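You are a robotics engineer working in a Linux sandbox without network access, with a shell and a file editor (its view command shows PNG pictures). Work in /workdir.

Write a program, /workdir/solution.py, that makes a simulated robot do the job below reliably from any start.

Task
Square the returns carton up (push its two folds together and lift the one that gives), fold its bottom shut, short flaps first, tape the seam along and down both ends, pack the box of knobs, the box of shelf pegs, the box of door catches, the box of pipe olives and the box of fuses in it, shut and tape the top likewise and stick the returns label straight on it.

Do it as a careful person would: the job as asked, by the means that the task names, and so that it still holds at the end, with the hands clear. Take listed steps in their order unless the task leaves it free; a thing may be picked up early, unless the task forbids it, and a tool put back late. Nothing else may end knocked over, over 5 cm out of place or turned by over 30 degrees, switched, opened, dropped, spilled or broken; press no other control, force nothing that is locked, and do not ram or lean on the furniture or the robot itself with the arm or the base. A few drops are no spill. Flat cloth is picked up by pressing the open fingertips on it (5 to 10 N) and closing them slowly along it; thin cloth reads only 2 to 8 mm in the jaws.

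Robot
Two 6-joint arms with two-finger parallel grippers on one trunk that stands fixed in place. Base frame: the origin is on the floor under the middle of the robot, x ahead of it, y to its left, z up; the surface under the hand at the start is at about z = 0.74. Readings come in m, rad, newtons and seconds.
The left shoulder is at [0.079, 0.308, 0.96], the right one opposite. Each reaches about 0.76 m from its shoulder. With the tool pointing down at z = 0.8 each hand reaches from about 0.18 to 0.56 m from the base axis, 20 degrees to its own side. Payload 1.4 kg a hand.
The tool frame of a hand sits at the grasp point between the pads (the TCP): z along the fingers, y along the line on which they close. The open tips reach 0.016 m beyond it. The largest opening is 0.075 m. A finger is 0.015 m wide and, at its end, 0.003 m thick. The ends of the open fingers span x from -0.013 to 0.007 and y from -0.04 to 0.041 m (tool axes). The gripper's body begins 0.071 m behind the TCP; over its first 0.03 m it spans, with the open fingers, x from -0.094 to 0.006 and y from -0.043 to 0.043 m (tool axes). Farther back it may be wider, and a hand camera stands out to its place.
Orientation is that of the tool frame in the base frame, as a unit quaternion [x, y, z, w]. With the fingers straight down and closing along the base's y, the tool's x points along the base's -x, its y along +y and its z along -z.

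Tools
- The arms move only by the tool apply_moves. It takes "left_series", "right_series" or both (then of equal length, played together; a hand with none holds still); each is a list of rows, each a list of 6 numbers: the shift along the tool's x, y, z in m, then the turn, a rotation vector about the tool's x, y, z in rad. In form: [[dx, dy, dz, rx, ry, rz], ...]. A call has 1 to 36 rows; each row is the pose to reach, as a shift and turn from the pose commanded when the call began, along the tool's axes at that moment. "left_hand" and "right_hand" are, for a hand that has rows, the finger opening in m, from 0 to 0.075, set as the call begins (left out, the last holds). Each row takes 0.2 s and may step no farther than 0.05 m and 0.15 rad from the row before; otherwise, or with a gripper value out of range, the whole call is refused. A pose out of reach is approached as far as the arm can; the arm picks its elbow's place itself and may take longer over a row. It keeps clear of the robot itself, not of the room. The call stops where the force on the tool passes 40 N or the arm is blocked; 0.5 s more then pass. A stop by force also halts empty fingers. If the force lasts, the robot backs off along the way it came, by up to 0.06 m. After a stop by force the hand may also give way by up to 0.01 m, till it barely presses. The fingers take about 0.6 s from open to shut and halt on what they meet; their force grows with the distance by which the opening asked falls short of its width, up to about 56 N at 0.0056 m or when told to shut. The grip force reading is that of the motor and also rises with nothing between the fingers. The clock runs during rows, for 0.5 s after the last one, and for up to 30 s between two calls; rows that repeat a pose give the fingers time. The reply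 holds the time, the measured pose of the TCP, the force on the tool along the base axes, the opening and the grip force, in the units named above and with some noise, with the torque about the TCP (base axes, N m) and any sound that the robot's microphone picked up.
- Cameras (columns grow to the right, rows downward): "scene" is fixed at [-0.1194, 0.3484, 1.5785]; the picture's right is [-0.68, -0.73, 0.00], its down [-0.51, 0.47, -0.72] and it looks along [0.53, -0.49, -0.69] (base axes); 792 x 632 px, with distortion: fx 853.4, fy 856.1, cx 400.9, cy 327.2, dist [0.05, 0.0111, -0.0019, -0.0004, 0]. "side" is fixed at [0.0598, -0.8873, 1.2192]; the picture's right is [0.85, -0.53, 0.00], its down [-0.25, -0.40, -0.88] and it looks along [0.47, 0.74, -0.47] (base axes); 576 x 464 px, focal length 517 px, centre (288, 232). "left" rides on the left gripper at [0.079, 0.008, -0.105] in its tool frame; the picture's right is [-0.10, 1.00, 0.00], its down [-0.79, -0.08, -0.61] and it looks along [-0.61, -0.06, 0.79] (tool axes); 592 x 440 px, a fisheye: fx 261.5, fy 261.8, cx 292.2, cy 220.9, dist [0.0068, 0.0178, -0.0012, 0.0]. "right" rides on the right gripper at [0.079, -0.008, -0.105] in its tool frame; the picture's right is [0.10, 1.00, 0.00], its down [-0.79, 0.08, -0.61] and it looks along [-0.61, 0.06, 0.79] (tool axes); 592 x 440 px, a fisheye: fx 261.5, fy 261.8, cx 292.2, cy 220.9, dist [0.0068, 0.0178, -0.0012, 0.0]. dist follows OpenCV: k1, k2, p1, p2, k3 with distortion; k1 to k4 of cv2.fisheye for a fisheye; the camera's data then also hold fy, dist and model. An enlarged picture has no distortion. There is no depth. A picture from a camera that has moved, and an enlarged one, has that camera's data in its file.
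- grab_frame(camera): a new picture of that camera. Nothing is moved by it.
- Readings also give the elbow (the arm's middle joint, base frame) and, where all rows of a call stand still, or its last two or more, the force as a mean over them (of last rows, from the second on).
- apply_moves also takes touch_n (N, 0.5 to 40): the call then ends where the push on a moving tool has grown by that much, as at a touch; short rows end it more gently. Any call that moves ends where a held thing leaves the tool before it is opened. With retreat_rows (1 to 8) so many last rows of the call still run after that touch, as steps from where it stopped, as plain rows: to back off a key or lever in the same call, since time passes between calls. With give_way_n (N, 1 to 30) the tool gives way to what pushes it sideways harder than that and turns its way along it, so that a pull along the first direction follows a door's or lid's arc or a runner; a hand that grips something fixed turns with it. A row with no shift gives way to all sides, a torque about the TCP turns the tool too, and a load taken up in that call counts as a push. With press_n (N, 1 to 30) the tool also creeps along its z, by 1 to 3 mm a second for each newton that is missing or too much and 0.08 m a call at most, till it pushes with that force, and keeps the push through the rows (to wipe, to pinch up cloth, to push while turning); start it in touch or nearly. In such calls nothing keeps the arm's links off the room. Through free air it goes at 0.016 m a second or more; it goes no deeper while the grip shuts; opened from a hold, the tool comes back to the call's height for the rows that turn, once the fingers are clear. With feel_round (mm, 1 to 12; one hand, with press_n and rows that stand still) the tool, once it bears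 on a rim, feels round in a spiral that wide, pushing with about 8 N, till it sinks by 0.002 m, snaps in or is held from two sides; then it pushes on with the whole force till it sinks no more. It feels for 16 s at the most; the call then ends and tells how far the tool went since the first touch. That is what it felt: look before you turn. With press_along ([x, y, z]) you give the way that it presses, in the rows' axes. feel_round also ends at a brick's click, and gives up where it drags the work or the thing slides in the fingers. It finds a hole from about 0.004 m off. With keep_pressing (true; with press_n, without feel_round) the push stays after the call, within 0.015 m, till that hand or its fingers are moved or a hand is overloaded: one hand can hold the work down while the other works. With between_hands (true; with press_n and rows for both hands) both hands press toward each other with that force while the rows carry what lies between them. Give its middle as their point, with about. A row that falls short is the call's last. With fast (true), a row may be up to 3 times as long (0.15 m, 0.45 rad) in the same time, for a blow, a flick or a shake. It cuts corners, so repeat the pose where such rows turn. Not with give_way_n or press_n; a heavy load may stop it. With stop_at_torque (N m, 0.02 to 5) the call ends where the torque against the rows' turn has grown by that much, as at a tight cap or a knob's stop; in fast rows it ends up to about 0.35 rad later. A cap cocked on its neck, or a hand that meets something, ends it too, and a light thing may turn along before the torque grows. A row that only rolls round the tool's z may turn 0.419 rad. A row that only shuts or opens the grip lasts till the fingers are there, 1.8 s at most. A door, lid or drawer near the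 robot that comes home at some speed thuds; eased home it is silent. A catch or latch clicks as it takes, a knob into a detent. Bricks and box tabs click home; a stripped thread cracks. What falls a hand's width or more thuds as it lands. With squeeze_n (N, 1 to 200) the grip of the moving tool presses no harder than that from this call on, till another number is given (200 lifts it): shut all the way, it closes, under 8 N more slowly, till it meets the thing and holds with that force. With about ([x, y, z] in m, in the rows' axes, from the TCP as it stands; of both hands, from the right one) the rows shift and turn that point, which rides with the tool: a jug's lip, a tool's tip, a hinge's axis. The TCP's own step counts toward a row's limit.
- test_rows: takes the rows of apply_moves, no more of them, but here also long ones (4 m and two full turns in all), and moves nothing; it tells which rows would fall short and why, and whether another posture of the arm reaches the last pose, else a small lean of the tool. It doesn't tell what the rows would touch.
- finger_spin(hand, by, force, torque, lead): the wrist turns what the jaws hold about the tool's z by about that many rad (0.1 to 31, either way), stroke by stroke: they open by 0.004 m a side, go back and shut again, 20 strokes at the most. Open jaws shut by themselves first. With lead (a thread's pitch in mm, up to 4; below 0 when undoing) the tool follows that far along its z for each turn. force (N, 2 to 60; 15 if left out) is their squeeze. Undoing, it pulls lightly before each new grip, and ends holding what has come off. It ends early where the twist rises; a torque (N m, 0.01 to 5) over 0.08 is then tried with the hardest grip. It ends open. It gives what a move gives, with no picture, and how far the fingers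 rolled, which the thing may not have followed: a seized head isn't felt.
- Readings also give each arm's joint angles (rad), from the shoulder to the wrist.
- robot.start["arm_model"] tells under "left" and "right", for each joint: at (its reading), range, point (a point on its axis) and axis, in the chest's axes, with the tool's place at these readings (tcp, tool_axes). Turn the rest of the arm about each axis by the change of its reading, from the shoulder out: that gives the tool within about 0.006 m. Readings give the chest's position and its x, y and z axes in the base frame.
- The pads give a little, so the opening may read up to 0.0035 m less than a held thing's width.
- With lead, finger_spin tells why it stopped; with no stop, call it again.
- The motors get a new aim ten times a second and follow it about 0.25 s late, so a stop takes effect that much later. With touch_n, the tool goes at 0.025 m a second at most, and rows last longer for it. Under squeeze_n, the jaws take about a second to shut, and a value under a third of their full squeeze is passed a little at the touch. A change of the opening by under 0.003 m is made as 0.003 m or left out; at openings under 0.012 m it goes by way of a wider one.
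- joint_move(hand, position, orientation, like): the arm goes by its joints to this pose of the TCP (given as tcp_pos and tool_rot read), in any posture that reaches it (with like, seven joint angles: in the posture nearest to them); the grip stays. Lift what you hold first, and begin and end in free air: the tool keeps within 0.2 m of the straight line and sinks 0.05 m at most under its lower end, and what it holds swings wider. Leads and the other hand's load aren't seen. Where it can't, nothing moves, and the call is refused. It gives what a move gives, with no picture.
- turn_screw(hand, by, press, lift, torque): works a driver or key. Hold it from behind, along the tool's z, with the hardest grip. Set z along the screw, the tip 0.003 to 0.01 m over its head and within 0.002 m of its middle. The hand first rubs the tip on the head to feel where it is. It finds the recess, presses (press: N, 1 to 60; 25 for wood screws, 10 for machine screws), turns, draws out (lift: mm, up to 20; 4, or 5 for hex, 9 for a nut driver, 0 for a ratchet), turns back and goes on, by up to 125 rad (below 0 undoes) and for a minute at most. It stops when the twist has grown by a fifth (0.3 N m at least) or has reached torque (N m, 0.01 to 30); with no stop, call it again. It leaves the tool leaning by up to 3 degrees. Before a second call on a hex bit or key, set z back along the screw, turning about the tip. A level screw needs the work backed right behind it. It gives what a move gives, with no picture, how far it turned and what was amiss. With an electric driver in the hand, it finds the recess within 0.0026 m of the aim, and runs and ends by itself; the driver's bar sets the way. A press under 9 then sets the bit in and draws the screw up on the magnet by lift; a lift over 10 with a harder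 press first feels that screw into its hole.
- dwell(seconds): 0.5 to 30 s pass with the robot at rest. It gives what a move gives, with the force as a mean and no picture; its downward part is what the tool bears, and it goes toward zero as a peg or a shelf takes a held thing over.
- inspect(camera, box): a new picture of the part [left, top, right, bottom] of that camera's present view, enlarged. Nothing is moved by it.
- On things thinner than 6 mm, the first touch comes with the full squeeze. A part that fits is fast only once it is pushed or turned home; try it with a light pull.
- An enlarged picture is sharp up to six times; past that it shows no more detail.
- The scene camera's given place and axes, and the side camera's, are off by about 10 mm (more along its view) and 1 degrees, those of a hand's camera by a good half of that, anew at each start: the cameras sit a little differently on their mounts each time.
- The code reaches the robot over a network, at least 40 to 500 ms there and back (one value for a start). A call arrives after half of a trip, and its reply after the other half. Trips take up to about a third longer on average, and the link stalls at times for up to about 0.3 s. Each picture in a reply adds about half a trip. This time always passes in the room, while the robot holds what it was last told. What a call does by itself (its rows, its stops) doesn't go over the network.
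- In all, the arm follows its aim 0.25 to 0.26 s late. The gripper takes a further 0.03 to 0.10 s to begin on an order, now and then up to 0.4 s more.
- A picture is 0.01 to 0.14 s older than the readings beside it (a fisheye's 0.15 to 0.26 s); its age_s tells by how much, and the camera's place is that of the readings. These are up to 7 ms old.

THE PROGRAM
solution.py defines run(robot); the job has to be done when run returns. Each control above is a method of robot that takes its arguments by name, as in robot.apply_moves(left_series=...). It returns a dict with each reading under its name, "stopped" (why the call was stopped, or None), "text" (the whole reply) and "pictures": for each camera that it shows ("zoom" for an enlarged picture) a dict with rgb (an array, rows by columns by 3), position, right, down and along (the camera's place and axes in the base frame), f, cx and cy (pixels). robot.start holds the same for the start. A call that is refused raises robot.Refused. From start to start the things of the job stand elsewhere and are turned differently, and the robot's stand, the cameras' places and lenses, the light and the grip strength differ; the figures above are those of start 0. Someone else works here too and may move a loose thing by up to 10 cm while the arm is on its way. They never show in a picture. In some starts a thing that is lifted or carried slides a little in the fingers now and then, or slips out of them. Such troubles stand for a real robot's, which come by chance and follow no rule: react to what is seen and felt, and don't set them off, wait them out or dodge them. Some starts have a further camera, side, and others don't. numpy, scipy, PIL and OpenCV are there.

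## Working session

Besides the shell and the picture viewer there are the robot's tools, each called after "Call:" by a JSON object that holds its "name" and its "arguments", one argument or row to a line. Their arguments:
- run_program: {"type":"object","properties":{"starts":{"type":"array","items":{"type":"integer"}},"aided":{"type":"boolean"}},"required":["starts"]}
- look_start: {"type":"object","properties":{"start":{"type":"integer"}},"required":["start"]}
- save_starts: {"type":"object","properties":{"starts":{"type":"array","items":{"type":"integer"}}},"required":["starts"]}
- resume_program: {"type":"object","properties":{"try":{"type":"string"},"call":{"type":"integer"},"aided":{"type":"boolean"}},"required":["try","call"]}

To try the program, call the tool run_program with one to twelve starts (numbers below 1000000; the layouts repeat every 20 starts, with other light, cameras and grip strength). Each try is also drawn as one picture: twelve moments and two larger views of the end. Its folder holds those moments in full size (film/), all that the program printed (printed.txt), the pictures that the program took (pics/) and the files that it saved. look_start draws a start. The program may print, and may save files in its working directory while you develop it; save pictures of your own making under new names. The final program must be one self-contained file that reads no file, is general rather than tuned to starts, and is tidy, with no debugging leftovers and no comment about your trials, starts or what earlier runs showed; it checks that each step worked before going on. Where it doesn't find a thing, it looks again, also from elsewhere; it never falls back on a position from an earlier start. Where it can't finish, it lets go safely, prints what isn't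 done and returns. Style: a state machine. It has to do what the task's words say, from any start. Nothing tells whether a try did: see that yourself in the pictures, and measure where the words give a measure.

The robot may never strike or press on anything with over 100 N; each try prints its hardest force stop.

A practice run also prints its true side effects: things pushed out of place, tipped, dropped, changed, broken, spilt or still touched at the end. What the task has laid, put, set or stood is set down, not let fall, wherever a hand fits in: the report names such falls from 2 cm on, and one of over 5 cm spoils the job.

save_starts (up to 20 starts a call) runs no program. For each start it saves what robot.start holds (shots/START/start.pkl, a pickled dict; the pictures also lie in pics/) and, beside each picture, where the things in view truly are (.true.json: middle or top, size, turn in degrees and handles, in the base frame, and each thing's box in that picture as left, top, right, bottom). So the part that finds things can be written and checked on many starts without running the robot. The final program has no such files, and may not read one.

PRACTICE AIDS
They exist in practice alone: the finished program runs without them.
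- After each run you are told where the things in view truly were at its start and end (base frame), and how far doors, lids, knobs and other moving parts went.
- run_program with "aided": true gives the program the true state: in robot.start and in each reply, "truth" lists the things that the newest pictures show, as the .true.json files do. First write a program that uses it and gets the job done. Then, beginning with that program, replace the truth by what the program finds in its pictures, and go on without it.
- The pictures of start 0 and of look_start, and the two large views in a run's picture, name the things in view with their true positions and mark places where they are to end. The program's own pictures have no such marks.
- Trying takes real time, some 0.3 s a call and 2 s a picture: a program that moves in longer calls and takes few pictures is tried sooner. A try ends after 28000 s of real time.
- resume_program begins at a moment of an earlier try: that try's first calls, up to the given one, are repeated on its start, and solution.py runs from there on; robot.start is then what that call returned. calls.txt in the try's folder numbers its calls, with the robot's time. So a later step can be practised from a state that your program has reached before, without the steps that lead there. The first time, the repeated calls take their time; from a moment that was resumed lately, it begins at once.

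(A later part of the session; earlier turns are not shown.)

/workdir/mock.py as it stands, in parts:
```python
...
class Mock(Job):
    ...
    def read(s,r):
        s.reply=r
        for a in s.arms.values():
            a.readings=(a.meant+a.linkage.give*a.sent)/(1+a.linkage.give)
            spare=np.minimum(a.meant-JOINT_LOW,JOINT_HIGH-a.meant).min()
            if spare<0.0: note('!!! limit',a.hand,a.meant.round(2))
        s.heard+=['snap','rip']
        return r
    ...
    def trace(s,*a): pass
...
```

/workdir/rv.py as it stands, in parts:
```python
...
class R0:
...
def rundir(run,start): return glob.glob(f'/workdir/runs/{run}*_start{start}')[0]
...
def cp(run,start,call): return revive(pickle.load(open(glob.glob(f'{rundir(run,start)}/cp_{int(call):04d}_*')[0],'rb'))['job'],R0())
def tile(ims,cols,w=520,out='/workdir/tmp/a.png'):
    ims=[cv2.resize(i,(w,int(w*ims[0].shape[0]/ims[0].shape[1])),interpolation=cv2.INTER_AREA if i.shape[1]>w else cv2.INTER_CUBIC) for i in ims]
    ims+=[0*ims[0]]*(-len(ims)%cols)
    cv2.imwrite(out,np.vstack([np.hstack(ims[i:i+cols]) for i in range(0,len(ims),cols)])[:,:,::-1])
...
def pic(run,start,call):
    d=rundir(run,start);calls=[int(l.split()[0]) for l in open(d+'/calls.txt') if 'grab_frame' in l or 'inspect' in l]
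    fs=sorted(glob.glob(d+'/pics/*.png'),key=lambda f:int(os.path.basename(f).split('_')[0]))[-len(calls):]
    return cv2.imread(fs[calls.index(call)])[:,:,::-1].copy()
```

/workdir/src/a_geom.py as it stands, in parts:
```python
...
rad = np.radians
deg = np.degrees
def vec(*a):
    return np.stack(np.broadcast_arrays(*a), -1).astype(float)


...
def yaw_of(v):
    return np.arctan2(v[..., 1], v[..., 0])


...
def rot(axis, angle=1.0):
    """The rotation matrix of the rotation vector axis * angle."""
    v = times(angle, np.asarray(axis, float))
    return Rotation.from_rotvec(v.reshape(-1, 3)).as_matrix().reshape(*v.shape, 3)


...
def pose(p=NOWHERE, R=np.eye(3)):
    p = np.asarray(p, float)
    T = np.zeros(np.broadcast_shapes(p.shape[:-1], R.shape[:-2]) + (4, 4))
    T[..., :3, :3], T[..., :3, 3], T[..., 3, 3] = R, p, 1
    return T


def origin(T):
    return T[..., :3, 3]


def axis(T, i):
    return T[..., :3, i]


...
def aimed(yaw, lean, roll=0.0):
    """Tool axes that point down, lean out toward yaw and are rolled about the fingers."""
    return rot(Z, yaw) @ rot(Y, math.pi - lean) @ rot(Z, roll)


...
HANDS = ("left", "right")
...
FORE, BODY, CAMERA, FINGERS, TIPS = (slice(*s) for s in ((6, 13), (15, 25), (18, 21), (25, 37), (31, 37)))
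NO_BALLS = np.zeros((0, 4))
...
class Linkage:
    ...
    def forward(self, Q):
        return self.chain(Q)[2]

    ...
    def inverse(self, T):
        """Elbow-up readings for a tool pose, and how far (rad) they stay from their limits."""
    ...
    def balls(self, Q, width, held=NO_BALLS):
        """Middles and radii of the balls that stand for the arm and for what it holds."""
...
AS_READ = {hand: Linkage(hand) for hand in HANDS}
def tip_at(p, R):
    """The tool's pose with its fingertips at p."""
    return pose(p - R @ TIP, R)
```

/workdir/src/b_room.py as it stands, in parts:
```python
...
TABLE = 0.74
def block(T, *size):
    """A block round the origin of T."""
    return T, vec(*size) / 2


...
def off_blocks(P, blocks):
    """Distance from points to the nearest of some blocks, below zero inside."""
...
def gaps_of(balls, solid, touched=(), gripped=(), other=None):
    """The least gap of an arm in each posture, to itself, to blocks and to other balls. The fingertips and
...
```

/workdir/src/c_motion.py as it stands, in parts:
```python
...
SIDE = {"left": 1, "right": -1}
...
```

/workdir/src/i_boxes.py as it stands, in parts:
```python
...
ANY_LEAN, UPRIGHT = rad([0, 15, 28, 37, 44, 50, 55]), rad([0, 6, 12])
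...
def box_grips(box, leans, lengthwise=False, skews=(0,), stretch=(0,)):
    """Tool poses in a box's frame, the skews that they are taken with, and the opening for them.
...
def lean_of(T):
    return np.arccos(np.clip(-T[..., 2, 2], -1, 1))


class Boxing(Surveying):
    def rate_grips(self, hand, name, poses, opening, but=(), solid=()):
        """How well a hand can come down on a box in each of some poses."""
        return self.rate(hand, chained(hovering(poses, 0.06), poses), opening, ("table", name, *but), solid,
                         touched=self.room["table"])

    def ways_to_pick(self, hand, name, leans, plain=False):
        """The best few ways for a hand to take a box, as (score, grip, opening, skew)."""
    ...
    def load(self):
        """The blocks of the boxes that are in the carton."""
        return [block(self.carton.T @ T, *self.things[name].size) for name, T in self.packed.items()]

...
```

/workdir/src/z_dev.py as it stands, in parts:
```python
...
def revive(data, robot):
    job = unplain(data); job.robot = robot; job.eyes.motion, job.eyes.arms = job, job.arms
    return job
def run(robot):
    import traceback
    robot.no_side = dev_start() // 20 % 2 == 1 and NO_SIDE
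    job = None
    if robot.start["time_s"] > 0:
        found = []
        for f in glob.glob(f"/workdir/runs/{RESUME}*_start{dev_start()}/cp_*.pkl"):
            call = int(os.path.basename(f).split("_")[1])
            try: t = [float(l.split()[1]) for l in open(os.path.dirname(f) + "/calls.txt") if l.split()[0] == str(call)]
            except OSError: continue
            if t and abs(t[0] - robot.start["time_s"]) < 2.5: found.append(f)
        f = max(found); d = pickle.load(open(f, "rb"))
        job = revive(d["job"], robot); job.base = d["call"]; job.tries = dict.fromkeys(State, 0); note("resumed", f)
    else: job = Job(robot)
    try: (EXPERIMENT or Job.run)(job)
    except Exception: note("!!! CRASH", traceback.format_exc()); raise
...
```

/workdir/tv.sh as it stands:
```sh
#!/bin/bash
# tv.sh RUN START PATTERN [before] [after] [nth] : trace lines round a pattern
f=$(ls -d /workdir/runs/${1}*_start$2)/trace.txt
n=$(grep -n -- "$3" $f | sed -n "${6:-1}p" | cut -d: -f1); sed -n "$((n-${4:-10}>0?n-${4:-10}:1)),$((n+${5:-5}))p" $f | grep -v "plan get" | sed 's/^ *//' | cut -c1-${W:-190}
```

```bash
cd /workdir && grep -v "^    \[" runs/059_start9/trace.txt | grep -v "see learn" | cut -c1-150 | sed 's/le+ri+le+ri+le+ri+le+ri+le+ri+le+ri+//' | tail -n +24 | head -60; ls runs/059_start9/pics | head -5; grep -n "hand out of reach" runs/059_start9/trace.txt | cut -c1-330 | head -3
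```

```text
!!! TROUBLE SURVEY the label can't be found
!!! in recovery ease_off 0.0751 is not a number from 0 to 0.075
=== SURVEY call 109 t=126.3 real 349
  see flat [110] sc share 0.95 n 114 0.95 p [ 0.462 -0.267  0.747] wall [ 0.468 -0.182  0.742] yaw -94.1 up -0.00 corner 2 flaps [0, 0, 0, 0]
card [ 0.782 -0.235  0.74 ] -4.0
table [[0.295, 0.9], [-0.815, 0.365]]
  see locate tape gun [136] sc+si share 0.92 n 194 0.95/0.91/0.89 p [ 0.589 -0.533  0.768] yaw 21.2 TRUE [0.571, -
  see locate knobs [136] sc+si share 0.97 n 66 1.00/0.95/0.96 p [0.466 0.019 0.756] yaw 101.5 TRUE [0.452, 0.019, 
  see locate shelf pegs [136] sc+si share 0.76 n 72 1.00/0.46/0.83 p [0.384 0.152 0.754] yaw 1.6 TRUE [0.37, 0.151
  see locate door catches [136] sc+si share 0.67 n 73 0.67/0.78/0.50 p [0.408 0.239 0.756] yaw 127.3 TRUE [0.395, 
  see locate pipe olives [136] sc+si share 0.69 n 78 0.81/0.58/0.69 p [ 0.722 -0.034  0.754] yaw 95.5 TRUE [0.707,
  see locate fuses [136] sc+si share 0.77 n 66 0.86/0.82/0.64 p [0.636 0.044 0.753] yaw 11.0 TRUE [0.623, 0.043, 0
  see locate label [136] sc+si share 0.82 n 65 0.90/1.00/0.50 p [0.578 0.215 0.815] yaw -4.7 TRUE [0.567, 0.215, 0
=== CLEAR call 136 t=157.0 real 432
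site [ 0.405 -0.14   0.74 ] -57.0 0.018
site [ 0.448 -0.155  0.74 ] -54.0 0.0
  shuttle knobs by left lean 15 skew 0 to [0.525 0.08  0.758] -150.0
  see confirm knobs [140] sc+si+le share 0.99 n 92 1.00/0.97/1.00 p [0.464 0.019 0.757] yaw 101.7 TRUE [0.452, 0.019, 0.758] 102.0 0
  see confirm knobs [155] sc+si+le share 0.93 n 87 0.93/0.91/1.00 p [0.521 0.078 0.757] yaw -149.2 TRUE [0.513, 0.078, 0.758] -150.0 0
  shuttle knobs by right lean 44 skew 0 to [ 0.685 -0.32   0.758] -150.0
  see confirm knobs [160] sc+si+ri share 0.96 n 104 0.98/0.97/0.92 p [0.529 0.08  0.759] yaw -149.1 TRUE [0.513, 0.078, 0.758] -150.0 0
  see confirm knobs [176] sc+si+ri share 0.85 n 113 0.78/0.96/0.88 p [ 0.682 -0.321  0.758] yaw -150.7 TRUE [0.662, -0.319, 0.758] -151.0 0
  shuttle fuses by left lean 44 skew 0 to [0.345 0.06  0.754] 30.0
  see confirm fuses [180] sc+si+le share 0.81 n 86 0.85/0.69/0.90 p [0.632 0.046 0.752] yaw 10.5 TRUE [0.623, 0.043, 0.754] -170.0 0
  see confirm fuses [198] sc+si+le share 0.82 n 90 1.00/0.54/0.86 p [0.343 0.058 0.753] yaw 30.6 TRUE [0.333, 0.06, 0.754] -150.0 0
!!! TROUBLE CLEAR there is no way to move the pipe olives aside
!!! in recovery ease_off left hand out of reach, approached as far as the arm can
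  see watch [206] sc+si+le+ri share 0.96 n 690 0.95/0.99/0.95/0.94 p [ 0.45  -0.259  0.746] wall [ 0.456 -0.175  0.741] yaw -94.0 up 0.00 corner 2 fla
=== CLEAR call 206 t=253.3 real 685
site [ 0.405 -0.14   0.74 ] -57.0 0.018
site [ 0.448 -0.155  0.74 ] -54.0 0.0
!!! TROUBLE CLEAR there is no way to move the pipe olives aside
  see watch [213] sc+si+le+ri share 0.97 n 691 0.96/0.99/0.94/0.97 p [ 0.45  -0.259  0.746] wall [ 0.456 -0.175  0.741] yaw -94.0 up -0.00 corner 2 fl
=== CLEAR call 213 t=263.5 real 717
site [ 0.405 -0.14   0.74 ] -57.0 0.018
site [ 0.448 -0.155  0.74 ] -54.0 0.0
!!! TROUBLE CLEAR there is no way to move the pipe olives aside
  see watch [220] sc+si+le+ri share 0.97 n 693 0.95/0.99/0.96/0.96 p [ 0.45  -0.259  0.746] wall [ 0.456 -0.174  0.741] yaw -94.0 up -0.00 corner 2 fl
000_left.json
000_left.png
000_right.json
000_right.png
000_scene.json
174:    [199] t=248.2 l p=[320,47,825] e=[0,-1,1] a=0 F=[0,1,-1] w=66 r p=[664,-334,830] e=[0,0,0] a=0 F=[-5,1,0] w=71 | left hand out of reach, approached as far as the arm can: row 1 (row 1: the arm would meet the robot's body; short by 0.01 m and 0.017 rad)
175:!!! in recovery ease_off left hand out of reach, approached as far as the arm can
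```

```bash
cd /workdir && cat > tmp/q1.py <<'E'
from rv import *
ims=[pic('059',9,c) for c in (68,69,66,67)]
tile(ims,2,600)
E
grep -E "^ *(6[4-9]) " runs/059_start9/calls.txt | cut -c1-80; ./py tmp/q1.py
```

```text
64 81.5 s apply_moves
65 81.7 s grab_frame
66 81.9 s grab_frame
67 82.3 s grab_frame
68 82.6 s grab_frame
69 89.8 s grab_frame
```

View /workdir/tmp/a.png

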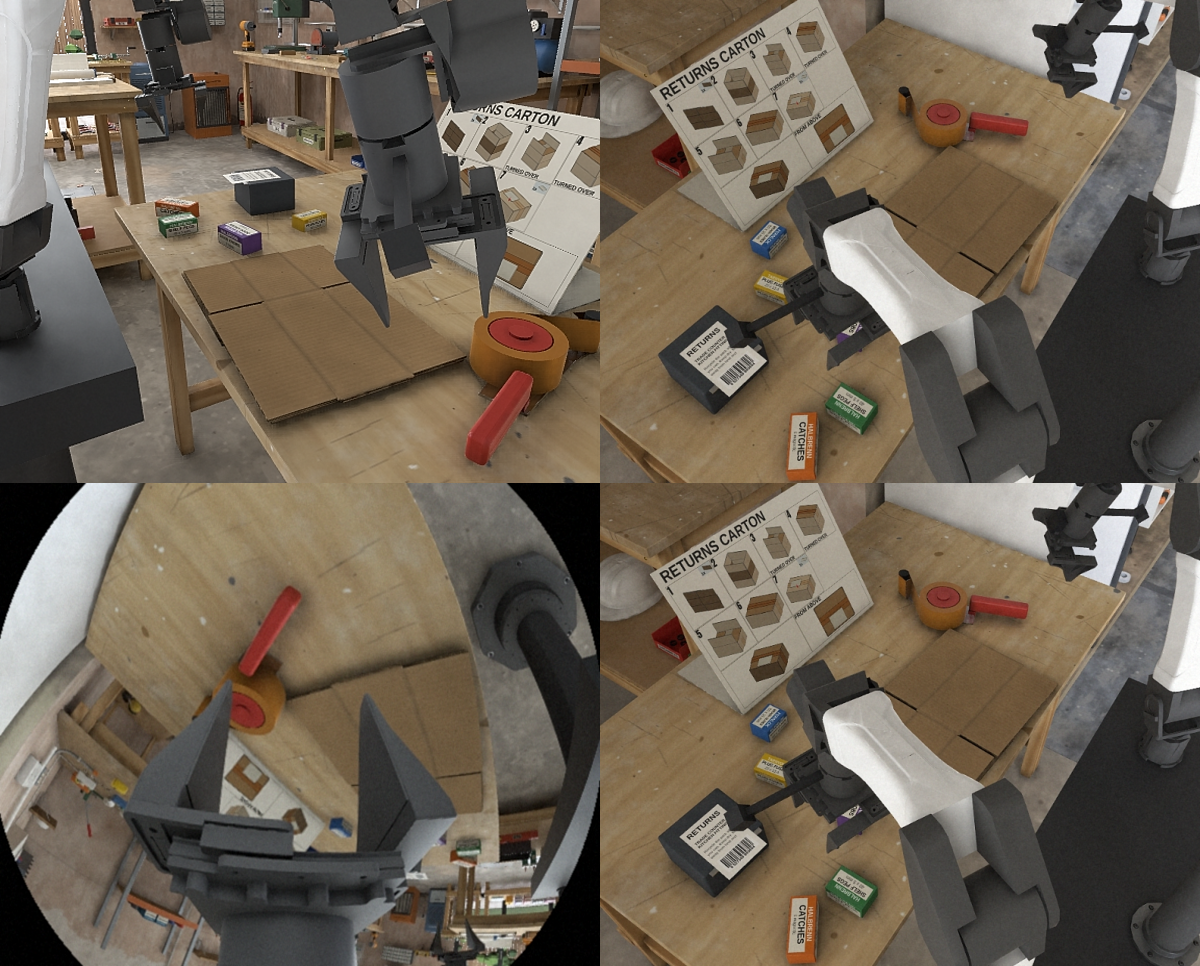

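```bash
cd /workdir && grep -h "^table" runs/0[45]*/trace.txt | tr -d '\n' | sed 's/table//g'; echo; cat > tmp/q1.py <<'E'
from rv import *
for run,st,call in (('059',9,136),('059',36,None),('058',27,None),('058',13,None)):
    f=sorted(glob.glob(rundir(run,st)+'/cp_*CLEAR.pkl'))[0];j=revive(pickle.load(open(f,'rb'))['job'],R0())
    e=j.eyes.errors;print(st,(1000*e[:3]).round(),deg(e[3:11]).round(1),(1000*e[19:22]).round(),deg(e[22:30]).round(1))
j=cp('059',9,213)
for h in HANDS:
    print(h,len(j.ways_to_pick(h,'pipe olives',ANY_LEAN)))
    box=j.things['pipe olives']
    for lw in (False,True):
        grips,skews,op=box_grips(box,ANY_LEAN,lw,rad([0,-12,12,-24,24]),(0,.5,1))
        P=box.T@pose(R=rot(Z,skews))@grips
        r=j.rate_grips(h,'pipe olives',P,op);k=np.argmax(r);print(lw,r[k].round(4),deg(lean_of(grips[k])),deg(skews[k]),j.arms[h].linkage.inverse(P[:,0])[1].max().round(3), [(n,gaps_of(j.arms[h].balls(j.arms[h].linkage.inverse(P[k])[0],op),b).round(3)) for n,b in j.room.items() if n in('card','table','carton','label')])
print(origin(box.T),deg(yaw_of(axis(box.T,0))))
E
./py tmp/q1.py; grep -E "shuttle|===" tmp/mock/9/trace.txt | head -12 | cut -c1-120; sed -n 206,232p src/a_geom.py
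```

```text
 [[0.285, 0.9], [-0.87, 0.32]] [[0.225, 0.9], [-0.85, 0.33]] [[0.215, 0.9], [-0.815, 0.355]] [[0.275, 0.9], [-0.865, 0.315]] [[0.215, 0.9], [-0.875, 0.315]] [[0.225, 0.9], [-0.85, 0.335]] [[0.22, 0.9], [-0.815, 0.355]] [[0.275, 0.9], [-0.87, 0.32]] [[0.22, 0.9], [-0.875, 0.31]] [[0.22, 0.9], [-0.815, 0.355]] [[0.275, 0.9], [-0.87, 0.32]] [[0.225, 0.9], [-0.865, 0.315]] [[0.295, 0.9], [-0.815, 0.13]] [[0.295, 0.9], [-0.815, 0.365]]
9 [ 8. -5. -2.] [-0.7 -0.5 -0.2  0.3 -0.2 -0.7 -2.3  1.6] [-9. -3.  4.] [ 0.4 -0.8 -0.3 -0.4 -0.1 -5.6 -1.  -3.5]
36 [ 7.  4. -3.] [-0.3 -0.5 -0.3  0.   0.3  1.4  0.6 -0.2] [-12.   1.   7.] [ 0.8 -0.5 -0.1  0.8  0.3 -1.7  0.4 -3.1]
27 [1. 4. 1.] [-0.3 -0.4  0.1  0.  -0.1  1.4 -1.6 -1.9] [ 0.  1. -1.] [ 0.2 -1.2  0.1  0.3  0.1  0.1 -0.8 -0.7]
13 [-13.   1.  -3.] [-0.3 -0.3  0.4 -0.4  0.  -1.7  1.6 -1.3] [20.  1. -1.] [ 0.8 -0.3 -0.1  0.1  0.1  6.4  0.2  1.8]
left 0
False -1.56 [50.] [24.] -0.56 [('table', array([0.007])), ('carton', array([0.071])), ('card', array([0.06])), ('label', array([0.007]))]
True -1.5545 [55.] [-24.] -0.554 [('table', array([0.004])), ('carton', array([0.064])), ('card', array([0.076])), ('label', array([0.102]))]
right 0
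False -2.6951 [55.] [-24.] -1.695 [('table', array([0.001])), ('carton', array([-0.002])), ('card', array([0.088])), ('label', array([0.185]))]
True -1.2782 [55.] [12.] -0.278 [('table', array([0.004])), ('carton', array([-0.004])), ('card', array([0.063])), ('label', array([0.135]))]
[ 0.72186881 -0.03393261  0.756     ] 95.54093375086237
=== SURVEY t=0 calls 1 pics 0 cpu 0
=== CLEAR t=45 calls 1 pics 18 cpu 0
  shuttle knobs by left lean 0 skew 0 to [0.325 0.06  0.758] 180.0
  shuttle pipe olives by right lean 55 skew 0 to [ 0.325 -0.6    0.756] 30.0
=== SQUARE t=86 calls 25 pics 30 cpu 2
=== STAND t=124 calls 39 pics 36 cpu 3
=== BOTTOM_SHORT t=148 calls 49 pics 42 cpu 3
=== BOTTOM_LONG t=192 calls 73 pics 60 cpu 4
=== BOTTOM_TAPE t=242 calls 94 pics 78 cpu 5
=== TURN t=369 calls 158 pics 108 cpu 7
=== PACK t=402 calls 169 pics 114 cpu 8
=== PACK t=439 calls 184 pics 121 cpu 8
def own_weight(Q):
    """The torques that an arm's weight puts on its joints."""
    _, upper, elbow, wrist, sway, _ = np.moveaxis(Q, -1, 0)
    pitch = upper + elbow + wrist
    at_wrist = (0.93 + 0.57 * np.cos(sway)) * np.sin(pitch)
    at_elbow = at_wrist + 5 * np.sin(upper + elbow - FOREARM_BEND)
    return vec(0, at_elbow + 8.3 * np.sin(upper), at_elbow, at_wrist, 0.57 * np.sin(sway) * np.cos(pitch), 0)


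class Linkage:
    """Where an arm truly is for its joints' readings. Its errors are those of its stand (a shift and a tilt),
    of its six readings and of its camera's mount (a shift and a turn along the tool's axes), and how much
    its large and its small joints give beyond their motors."""

    def __init__(self, hand, errors=np.zeros(19)):
        self.base = pose(SHOULDER[hand] + errors[:3], rot((*errors[3:5], 0)))
        self.offset, self.mount, self.give = errors[5:11], errors[11:17], np.repeat(errors[17:], 3)

    def sag(self, Q):
        return self.offset + self.give / STIFFNESS * own_weight(Q)

    def chain(self, Q):
        """A point on each joint's axis, the axes, and the tool's pose."""
        q = np.moveaxis(Q + self.sag(Q), -1, 0)
        B = self.base[:3, :3]
        out, across, up = heading(q[0]) @ B.T, heading(q[0] + math.pi / 2) @ B.T, B[:, 2]
```

```bash
cd /workdir && sed -n 192,204p src/a_geom.py; sed -n 256,297p src/a_geom.py; cat > tmp/q1.py <<'E'
from rv import *
L=AS_READ['right'];T0=[block(pose((0.7,0,TABLE-0.1)),1.2,3,0.2)]
for lean in (44,50,55,60,65,70,75,80):
  out=[]
  for roll in (0,30,60,90,110):
    r=np.arange(0.55,0.85,0.002);P=tip_at(vec(0.06+r,-0.3,0.762),aimed(0,rad(lean),rad(roll)));Q,sp=L.inverse(P);k=np.flatnonzero(sp>0.04).max()
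    b=L.balls(Q[k],0.07,NO_BALLS);g=off_blocks(b[0],T0)-b[1]
    out.append(f"{r[k]:.3f} g{1000*g[:TIPS.start].min():.0f}/{1000*g[TIPS].min():.0f}")
  print(lean,out)
E
./py tmp/q1.py
```

```text
HAND_CAMERA = pose((0.079, 0, -0.105), axes(vec(-0.61, 0, 0.79), x=Y))

HAND_BALLS = np.array([(-0.044, 0, -0.166, 0.036), (-0.044, 0, -0.128, 0.034), (-0.044, 0, -0.092, 0.036),
                       (0.085, 0, -0.115, 0.022), (0.05, 0, -0.11, 0.011), (0.02, 0, -0.105, 0.011)]
                      + [(x, y, -0.083, 0.02) for x in (-0.076, -0.012) for y in (-0.026, 0.026)])
FINGER_BALLS = np.repeat([(-0.052, 0.01, -0.056, 0.018), (-0.032, 0.008, -0.036, 0.014), (-0.01, 0.01, -0.052, 0.016),
                          (-0.008, 0.007, -0.026, 0.012), (-0.006, 0.004, -0.006, 0.009), (-0.003, 0.002, 0.009, 0.007)],
                         2, axis=0)
FOREARM_BALLS = np.array([(0.027, y, 0.051, 0.05) for y in (-0.035, 0.035)]
                         + [(x, 0, 0.06, 0.036) for x in (0.086, 0.12, 0.155, 0.19)] + [(0.245, 0, 0.06, 0.048)])
FORE, BODY, CAMERA, FINGERS, TIPS = (slice(*s) for s in ((6, 13), (15, 25), (18, 21), (25, 37), (31, 37)))
NO_BALLS = np.zeros((0, 4))

        force, torque = wrench[..., None, :3], wrench[..., None, 3:]
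        return dot(turns, torque + np.cross(origin(T)[..., None, :] - points, force))

    def inverse(self, T):
        """Elbow-up readings for a tool pose, and how far (rad) they stay from their limits."""
        T = inv(self.base) @ T
        cx, cy, cz = np.moveaxis(at(T, -WRIST_TO_TCP), -1, 0)
        yaw = np.arctan2(cy, cx)
        out = times(np.cos(yaw), T[..., 0, :3]) + times(np.sin(yaw), T[..., 1, :3])
        across = times(np.cos(yaw), T[..., 1, :3]) - times(np.sin(yaw), T[..., 0, :3])
        pitch = (np.arctan2(out[..., 2], T[..., 2, 2]) + 0.5) % (2 * math.pi) - 0.5
        r = np.hypot(cx, cy) - SHOULDER_OUT - WRIST_LINK * np.sin(pitch)
        h = cz - WRIST_LINK * np.cos(pitch)
        cos_bend = (r * r + h * h - UPPER_ARM ** 2 - FOREARM ** 2) / (2 * UPPER_ARM * FOREARM)
        bend = np.arccos(np.clip(cos_bend, -1, 1))
        upper = np.arctan2(r, h) - np.arctan2(FOREARM * np.sin(bend), UPPER_ARM + FOREARM * np.cos(bend))
        Q = vec(yaw, upper, bend + FOREARM_BEND, pitch - upper - bend - FOREARM_BEND,
                np.arcsin(np.clip(-across[..., 2], -1, 1)), np.arctan2(across[..., 0], across[..., 1]))
        Q = Q - self.sag(Q - self.sag(Q - self.offset))
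        spare = np.minimum(Q - JOINT_LOW, JOINT_HIGH - Q)
        spare[..., 2] = np.minimum(spare[..., 2], 4 * (0.995 - cos_bend))
        return Q, spare.min(-1)

    def camera(self, Q, mounted=HAND_CAMERA):
        return self.forward(Q) @ nudged(mounted, self.mount)

    def balls(self, Q, width, held=NO_BALLS):
        """Middles and radii of the balls that stand for the arm and for what it holds."""
        points, turns, T = self.chain(Q)
        shoulder, elbow, wrist, centre = np.moveaxis(points[..., 1:5, :], -2, 0)
        across, under = turns[..., 1, :], turns[..., 4, :]
        line = unit(wrist - elbow)
        forearm = pose(elbow, columns(line, across, np.cross(line, across)) @ rot(Y, FOREARM_BEND))
        fingers = FINGER_BALLS + (0, width / 2, 0, 0)
        fingers[1::2, 1] *= -1
        tool = np.vstack([HAND_BALLS, fingers, held])
        middles = [np.stack([shoulder + (elbow - shoulder) * s for s in np.linspace(0, 1, 6)], -2),
                   all_at(forearm, FOREARM_BALLS[:, :3]),
                   np.stack([centre - 0.062 * under, 0.35 * wrist + 0.65 * centre - 0.015 * under], -2), all_at(T, tool[:, :3])]
        return np.concatenate(middles, -2), np.concatenate([[0.042] * 5, [0.047], FOREARM_BALLS[:, 3], [0.038, 0.04], tool[:, 3]])


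44 ['0.680 g35/22', '0.684 g43/9', '0.694 g31/-1', '0.710 g16/-6', '0.720 g10/-5']
50 ['0.702 g19/22', '0.704 g28/7', '0.714 g24/-4', '0.726 g8/-9', '0.736 g2/-8']
55 ['0.718 g6/21', '0.720 g15/6', '0.728 g17/-6', '0.738 g3/-11', '0.746 g-4/-10']
60 ['0.732 g-8/21', '0.734 g2/5', '0.740 g11/-8', '0.748 g-3/-14', '0.754 g-12/-12']
65 ['0.744 g-22/21', '0.746 g-11/4', '0.750 g4/-10', '0.756 g-9/-16', '0.760 g-20/-14']
70 ['0.754 g-35/20', '0.756 g-24/2', '0.758 g-3/-11', '0.760 g-15/-17', '0.762 g-28/-16']
75 ['0.762 g-48/20', '0.762 g-37/1', '0.762 g-9/-13', '0.762 g-21/-20', '0.762 g-35/-20']
80 ['0.766 g-61/19', '0.766 g-50/1', '0.764 g-19/-15', '0.760 g-28/-24', '0.758 g-43/-24']
```

```bash
cd /workdir && W=175 ./tv.sh 059 36 "=== BOTTOM_TAPE" 0 44 | grep -v "see watch"; grep -E "^===|!!!" runs/059_start36/trace.txt | cut -c1-100
```

```text
=== BOTTOM_TAPE call 237 t=374.3 real 1209
pinch centre 1 right 0.0121 [0.1   0.    0.074] [-0.77  0.   -0.64]
pinch centre 3 left 0.0069 [-0.1    0.     0.074] [ 0.98  0.   -0.17]
plan draw the carton into place: 0.0121 (2 of 2)
[241] t=379.4 l p=[340,112,1071] e=[-1,-1,-1] a=0 F=[1,0,0] w=1
[242] t=384.5 r p=[297,-54,991] e=[-1,0,-1] a=0 F=[0,0,1] w=50
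[246] t=387.5 r p=[335,-67,973] e=[-1,1,-2] a=0 F=[1,2,0] w=50
[247] t=390.9 r p=[336,-69,973] e=[0,0,-2] a=0 F=[-1,2,0] w=3/37
[248] t=392.5 r p=[363,-52,973] e=[0,1,-2] a=0 F=[0,-3,0] w=3/37
[249] t=394.1 r p=[325,-36,992] e=[0,0,-1] a=0 F=[0,-2,0] w=50
[253] t=399.6 l p=[376,164,1012] e=[-1,0,-2] a=1 F=[0,-1,1] w=1
[254] t=405.1 r p=[590,-272,976] e=[0,0,0] a=0 F=[-3,-1,0] w=54
[255] t=409.5 r p=[382,-678,837] e=[-1,0,1] a=1 F=[-1,3,0] w=54
see confirm tape gun [257] sc+ri share 0.49 n 181 0.61/0.28 p [ 0.436 -0.644  0.768] yaw 21.6 TRUE [0.436, -0.627, 0.769] 3.0 0
[258] t=411.6 r p=[385,-678,809] e=[-1,-1,2] a=0 F=[-1,-1,1] w=54
[259] t=412.8 r p=[387,-672,804] e=[0,4,-2] a=1 F=[0,0,0] w=54
[260] t=414.1 r p=[388,-675,805] e=[1,1,-1] a=0 F=[1,-2,-1] w=54
[261] t=415.5 r p=[400,-676,802] e=[7,-3,35] a=4 F=[-5,1,10] w=54
[262] t=416.9 r p=[388,-669,806] e=[3,8,-10] a=3 F=[0,0,-1] w=54
!!! TROUBLE BOTTOM_TAPE the right hand doesn't get down round the tape gun
[263] t=417.9 l p=[375,165,1010] e=[-1,0,-1] a=1 F=[-2,-1,0] w=1 r p=[390,-669,810] e=[2,1,4] a=1 F=[-1,0,0] w=54
[264] t=419.3 r p=[390,-668,810] e=[2,1,3] a=1 F=[-1,3,0] w=54
[265] t=420.7 r p=[374,-675,849] e=[2,2,-6] a=1 F=[0,0,-1] w=54
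[266] t=423.7 l p=[394,72,1017] e=[0,-1,-1] a=1 F=[0,0,-1] w=1 r p=[332,-298,962] e=[1,0,-2] a=0 F=[1,-2,0] w=54
=== BOTTOM_TAPE call 269 t=423.7 real 1364
[273] t=430.1 r p=[382,-679,837] e=[1,-1,2] a=0 F=[-1,1,0] w=54
see confirm tape gun [275] sc+ri share 0.47 n 177 0.60/0.28 p [ 0.446 -0.643  0.769] yaw 19.8 TRUE [0.447, -0.626, 0.769] 3.0 0
[276] t=432.2 r p=[395,-674,809] e=[0,-1,3] a=0 F=[0,-1,0] w=54
[277] t=433.4 r p=[395,-673,803] e=[0,1,-3] a=0 F=[-1,-1,0] w=54
[278] t=434.6 r p=[395,-672,803] e=[0,2,-3] a=0 F=[-1,1,0] w=54
[279] t=436.0 r p=[408,-677,803] e=[5,-6,36] a=4 F=[-4,0,10] w=54
[280] t=437.3 r p=[395,-671,809] e=[1,4,-7] a=1 F=[0,0,-1] w=54
!!! TROUBLE BOTTOM_TAPE the right hand doesn't get down round the tape gun
[281] t=438.3 l p=[394,71,1019] e=[0,0,1] a=0 F=[-2,0,-2] w=1 r p=[396,-672,810] e=[1,-2,1] a=0 F=[-2,4,1] w=54
[282] t=439.7 r p=[396,-672,810] e=[1,-1,1] a=0 F=[0,1,1] w=54
[283] t=441.1 r p=[378,-678,849] e=[0,1,-7] a=1 F=[-1,1,-1] w=54
[284] t=444.3 l p=[396,71,1019] e=[2,-1,1] a=1 F=[1,0,0] w=1 r p=[330,-298,963] e=[-1,0,-1] a=1 F=[1,-2,0] w=54
=== BOTTOM_TAPE call 287 t=444.3 real 1438
=== SURVEY call 0 t=0.0 real 0
=== CLEAR call 34 t=48.5 real 146
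=== SQUARE call 88 t=131.8 real 358
=== STAND call 108 t=177.1 real 485
=== BOTTOM_SHORT call 124 t=208.6 real 581
=== BOTTOM_LONG call 196 t=307.8 real 903
=== BOTTOM_TAPE call 237 t=374.3 real 1209
!!! TROUBLE BOTTOM_TAPE the right hand doesn't get down round the tape gun
=== BOTTOM_TAPE call 269 t=423.7 real 1364
!!! TROUBLE BOTTOM_TAPE the right hand doesn't get down round the tape gun
=== BOTTOM_TAPE call 287 t=444.3 real 1438
!!! TROUBLE BOTTOM_TAPE the right hand doesn't get down round the tape gun
```

```bash
cd /workdir && grep "locate" runs/059_start36/trace.txt | sed 's/le+ri+le+ri+le+ri+le+ri+le+ri+le+ri+//' | cut -c1-150; ls runs/059_start36/see | grep -i gun; cat > tmp/q1.py <<'E'
from rv import *
d=rundir('059',36)
a=cv2.imread(glob.glob(d+'/see/*locate_tape_gun.jpg')[0]);b=cv2.imread(glob.glob(d+'/see/0257*gun.jpg')[0])
w=max(a.shape[1],b.shape[1]);im=np.vstack([np.pad(x,((0,0),(0,w-x.shape[1]),(0,0))) for x in (a,b)]);cv2.imwrite('tmp/a.png',im[:,:1584])
E
./py tmp/q1.py
```

```text
  see locate tape gun [27] sc share 0.66 n 175 0.76/0.21/0.95 p [ 0.438 -0.643  0.767] yaw 21.5 TRUE [0.436, -0.627, 0.769] 3.0 0
  see locate knobs [27] sc share 0.86 n 108 0.86/0.86/0.86 p [0.418 0.018 0.756] yaw 142.9 TRUE [0.422, 0.018, 0.758] -36.0 0
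  see locate shelf pegs: nothing
  see locate door catches [27] sc share 0.46 n 70 0.70/0.30/0.25 p [0.382 0.165 0.756] yaw 67.3 TRUE [0.384, 0.164, 0.757] 68.0 0
  see locate pipe olives [27] sc share 0.97 n 71 0.96/0.96/1.00 p [0.324 0.007 0.755] yaw 113.1 TRUE [0.327, 0.005, 0.756] 114.0 0
  see locate fuses [27] sc share 0.62 n 66 0.77/0.77/0.32 p [ 0.583 -0.032  0.754] yaw 23.9 TRUE [0.588, -0.029, 0.754] -154.0 0
  see locate label [27] sc share 0.90 n 72 1.00/1.00/0.36 p [0.574 0.115 0.815] yaw 13.1 TRUE [0.578, 0.118, 0.815] -76.0 0
0027_028_locate_tape_gun.jpg
0257_090_confirm_tape_gun.jpg
0257_090_confirm_tape_gun.pkl
0275_096_confirm_tape_gun.jpg
0275_096_confirm_tape_gun.pkl
0293_102_confirm_tape_gun.jpg
0293_102_confirm_tape_gun.pkl
```

View /workdir/tmp/a.png

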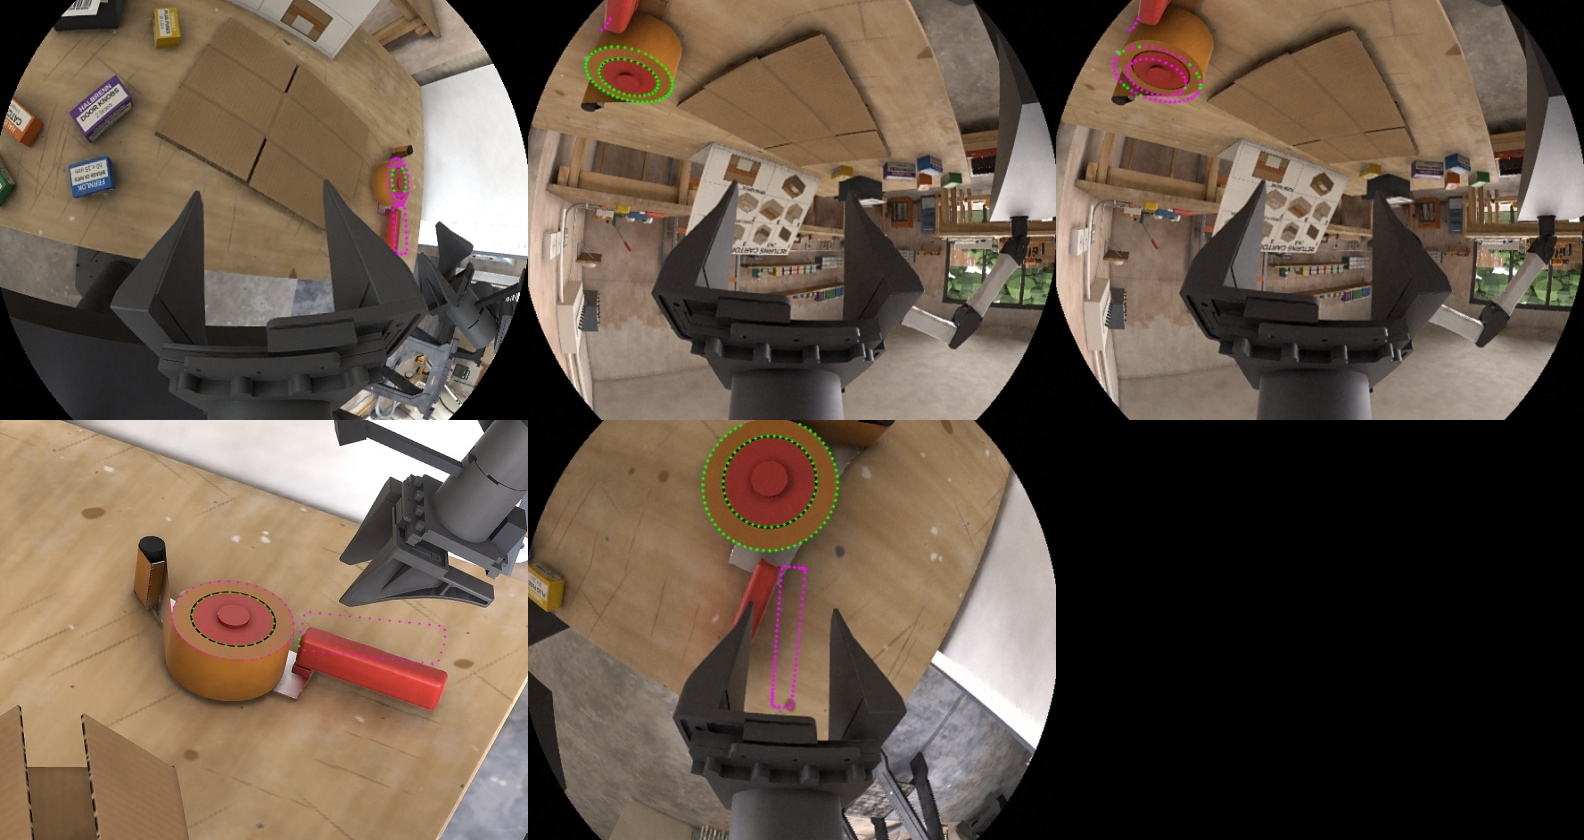

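```bash
cd /workdir && cat > tmp/q1.py <<'E'
from rv import *
import re
for run,st in (('059',9),('059',36),('058',27),('058',13),('053',10),('051',5),('049',0),('056',27),('052',25),('055',8)):
    try: fs=sorted(glob.glob(rundir(run,st)+'/cp_*.pkl'));f=[x for x in fs if 'SURVEY' not in x][0]
    except Exception: continue
    j=revive(pickle.load(open(f,'rb'))['job'],R0())
    out=''
    for h,s in SIDE.items():
        P=pose(vec((0.3,0.45,0.45,0.6),np.array((0.3,0.3,0.0,0.2))*s,(0.95,0.8,0.8,0.78)),aimed(0,rad(np.array([0,0,10,40]))))
        Q=AS_READ[h].inverse(P)[0];d=1000*(origin(j.arms[h].linkage.forward(Q))-origin(P))
        out+=f" {h[0]} "+' '.join(str(x.round().astype(int).tolist()).replace(' ','') for x in d)
    t=open(rundir(run,st)+'/trace.txt').read()
    d=[np.array(eval(re.sub(r' +',',',a.strip()))) - np.array(eval(b)) for a,b in re.findall(r'locate .* p \[([^\]]*)\] yaw \S+ TRUE \[([^\]]*)\]',t)]
    print(st,out,'| est-true',(1000*np.median(d,0)).round() if d else None)
E
./py tmp/q1.py; grep -E "pinch|TROUBLE|tips|see watch" runs/059_start36/trace.txt | sed -n 4,60p | cut -c1-200 | sed 's/ wall \[[^]]*\]//; s/ TRUE.*tilt 90//' | cut -c1-150
```

```text
9  l [10,2,-4] [9,-1,-5] [12,-1,-4] [7,-1,-5] r [14,-4,4] [15,-3,4] [9,9,8] [8,-1,18] | est-true [14. -1. -1.]
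36  l [-1,1,-3] [-2,-1,-4] [-3,6,-6] [-5,1,-11] r [-9,-3,1] [-12,-1,-3] [-11,-2,-2] [-16,-2,-4] | est-true [-4. -1. -1.]
27  l [-5,8,2] [-6,7,0] [-2,12,-2] [-8,9,-6] r [-2,3,0] [-2,4,0] [-4,0,-2] [-5,3,-2] | est-true [-3.  6. -2.]
13  l [-8,-3,-4] [-8,-3,-5] [-10,-5,-3] [-11,-2,-2] r [-8,1,3] [-10,3,2] [-4,-16,-2] [-10,-4,-19] | est-true [-9.  1.  0.]
10  l [-6,9,-2] [-8,9,-5] [-5,17,-8] [-10,14,-13] r [-2,8,1] [-2,9,0] [-8,12,3] [-7,10,6] | est-true [-3. 10.  0.]
  see watch [124] sc+le+ri share 0.98 n 661 1.00/0.96/0.96 p [ 0.371 -0.163  0.877] yaw -55.1 up 1.00 corner 83 flaps [0, -1, 0, 1] TRUE [0.302, -0.20
  pinch crease 0 right 0.0193 [-0.032  0.     0.074] [ 0.34  0.   -0.94]
  see watch [128] sc+le+ri share 0.95 n 714 0.99/0.96/0.90 p [ 0.372 -0.164  0.876] yaw -55.1 up 1.00 corner 83 flaps [-1, -1, 0, 0] TRUE [0.302, -0.2
  see watch [136] sc+le+ri share 0.95 n 686 0.99/0.95/0.91 p [ 0.373 -0.161  0.876] yaw -55.2 up 1.00 corner 84 flaps [20, -2, 0, 0] TRUE [0.304, -0.2
  pinch crease 2 right 0.0196 [0.    0.    0.074] [-0.34  0.   -0.94]
  see watch [140] sc+le+ri share 0.92 n 645 0.98/0.97/0.84 p [ 0.373 -0.16   0.875] yaw -55.1 up 1.00 corner 84 flaps [20, -2, 0, 0] TRUE [0.304, -0.2
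  see watch [148] sc+le+ri share 0.90 n 614 0.98/0.93/0.81 p [ 0.373 -0.163  0.875] yaw -55.7 up 1.00 corner 84 flaps [20, -2, 21, -1] TRUE [0.304, -0
  see watch [152] sc+le+ri share 0.92 n 584 0.94/0.95/0.87 p [ 0.373 -0.162  0.876] yaw -55.7 up 1.00 corner 84 flaps [20, -1, 21, -1] TRUE [0.304, -0
    tips [(7, 0.065), (8, 0.067)]
    tips [(38, 0.07), (36, 0.066)]
    tips [(59, 0.069), (51, 0.06)]
    tips [(79, 0.07), (75, 0.059)]
    tips [(120, 0.063), (108, 0.056)]
    tips [(136, 0.067), (143, 0.069)]
    tips [(136, 0.064), (156, 0.066)]
    tips [(140, 0.061), (160, 0.065)]
    tips [(139, 0.061), (161, 0.066)]
    tips [(139, 0.061), (161, 0.067)]
    tips [(140, 0.061), (161, 0.067)]
    tips [(140, 0.061), (161, 0.067)]
    tips [(140, 0.061), (162, 0.068)]
  see watch [172] sc+le+ri share 0.94 n 677 0.97/0.96/0.88 p [ 0.367 -0.16   0.876] yaw -56.9 up 1.00 corner 89 flaps [104, -2, 84, -1] TRUE [0.301, -
  see watch [176] sc+le+ri share 0.95 n 636 0.98/0.94/0.93 p [ 0.367 -0.16   0.875] yaw -57.1 up 1.00 corner 89 flaps [104, -2, 84, -1] TRUE [0.301, -
    tips [(71, 0.067), (71, 0.067)]
    tips [(113, 0.06), (108, 0.066)]
    tips [(144, 0.065), (142, 0.064)]
    tips [(144, 0.068), (142, 0.064)]
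    tips [(144, 0.068), (141, 0.064)]
    tips [(143, 0.068), (141, 0.065)]
    tips [(143, 0.068), (141, 0.065)]
    tips [(143, 0.068), (141, 0.065)]
    tips [(143, 0.068), (141, 0.065)]
    tips [(143, 0.068), (142, 0.065)]
    tips [(143, 0.068), (142, 0.065)]
    tips [(143, 0.068), (142, 0.065)]
    tips [(143, 0.068), (142, 0.065)]
  see watch [196] sc+le+ri share 0.95 n 672 0.97/0.94/0.91 p [ 0.37  -0.16   0.876] yaw -55.9 up 1.00 corner 90 flaps [104, -2, 90, -1] TRUE [0.305, -
  pinch crease 1 left 0.0156 [0.1   0.    0.074] [-0.94  0.   -0.34]
  see watch [200] sc+le+ri share 0.95 n 591 0.95/0.97/0.92 p [ 0.369 -0.16   0.876] yaw -55.8 up 1.00 corner 90 flaps [104, -2, 90, -1] TRUE [0.305, -
  see watch [208] sc+le+ri share 0.94 n 641 0.93/0.96/0.93 p [ 0.369 -0.159  0.876] yaw -55.9 up 1.00 corner 90 flaps [104, 29, 90, -2] TRUE [0.304, -
  pinch crease 3 left 0.0138 [-0.1    0.     0.074] [ 0.98  0.   -0.17]
  see watch [212] sc+le+ri share 0.94 n 722 0.95/0.95/0.91 p [ 0.369 -0.159  0.876] yaw -55.8 up 1.00 corner 90 flaps [104, 29, 90, -2] TRUE [0.304, -
  see watch [220] sc+le+ri share 0.93 n 723 0.96/0.94/0.88 p [ 0.367 -0.163  0.876] yaw -56.0 up 1.00 corner 88 flaps [104, 29, 90, 27] TRUE [0.3, -0.
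  see watch [224] sc+le+ri share 0.92 n 463 0.83/0.96/0.97 p [ 0.367 -0.163  0.877] yaw -55.7 up 1.00 corner 88 flaps [103, 29, 90, 27] TRUE [0.3, -0.
    tips [(15, 0.067), (15, 0.064)]
    tips [(50, 0.066), (46, 0.069)]
    tips [(67, 0.066), (75, 0.067)]
    tips [(82, 0.065), (86, 0.072)]
    tips [(86, 0.064), (86, 0.071)]
    tips [(89, 0.063), (86, 0.073)]
    tips [(89, 0.063), (86, 0.073)]
  see watch [237] sc+le+ri share 0.94 n 637 0.98/0.88/0.96 p [ 0.365 -0.165  0.876] yaw -55.8 up 1.00 corner 87 flaps [103, 51, 90, 51] TRUE [0.299, -
  see watch [240] sc+le+ri share 0.93 n 637 0.98/0.84/0.96 p [ 0.365 -0.165  0.876] yaw -55.8 up 1.00 corner 87 flaps [103, 51, 90, 51] TRUE [0.299, -
  pinch centre 1 right 0.0121 [0.1   0.    0.074] [-0.77  0.   -0.64]
  pinch centre 3 left 0.0069 [-0.1    0.     0.074] [ 0.98  0.   -0.17]
  see watch [245] sc+le+ri share 0.86 n 636 0.95/0.64/0.94 p [ 0.365 -0.165  0.876] yaw -55.9 up 1.00 corner 88 flaps [104, 50, 89, 51] TRUE [0.299, -
  see watch [252] sc+le+ri share 0.84 n 587 0.89/0.63/0.93 p [ 0.39  -0.148  0.876] yaw -57.1 up 1.00 corner 88 flaps [103, 49, 90, 50] TRUE [0.323, -Traceback (most recent call last):
  File "/workdir/tmp/q1.py", line 10, in <module>
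    Q=AS_READ[h].inverse(P)[0];d=1000*(origin(j.arms[h].linkage.forward(Q))-origin(P))
                                              ~~~~~~~~~~~~~~~~~~~~~~~~~^^^
  File "<string>", line 251, in forward
  File "<string>", line 229, in chain
  File "<string>", line 225, in sag
AttributeError: 'Linkage' object has no attribute 'give'
```

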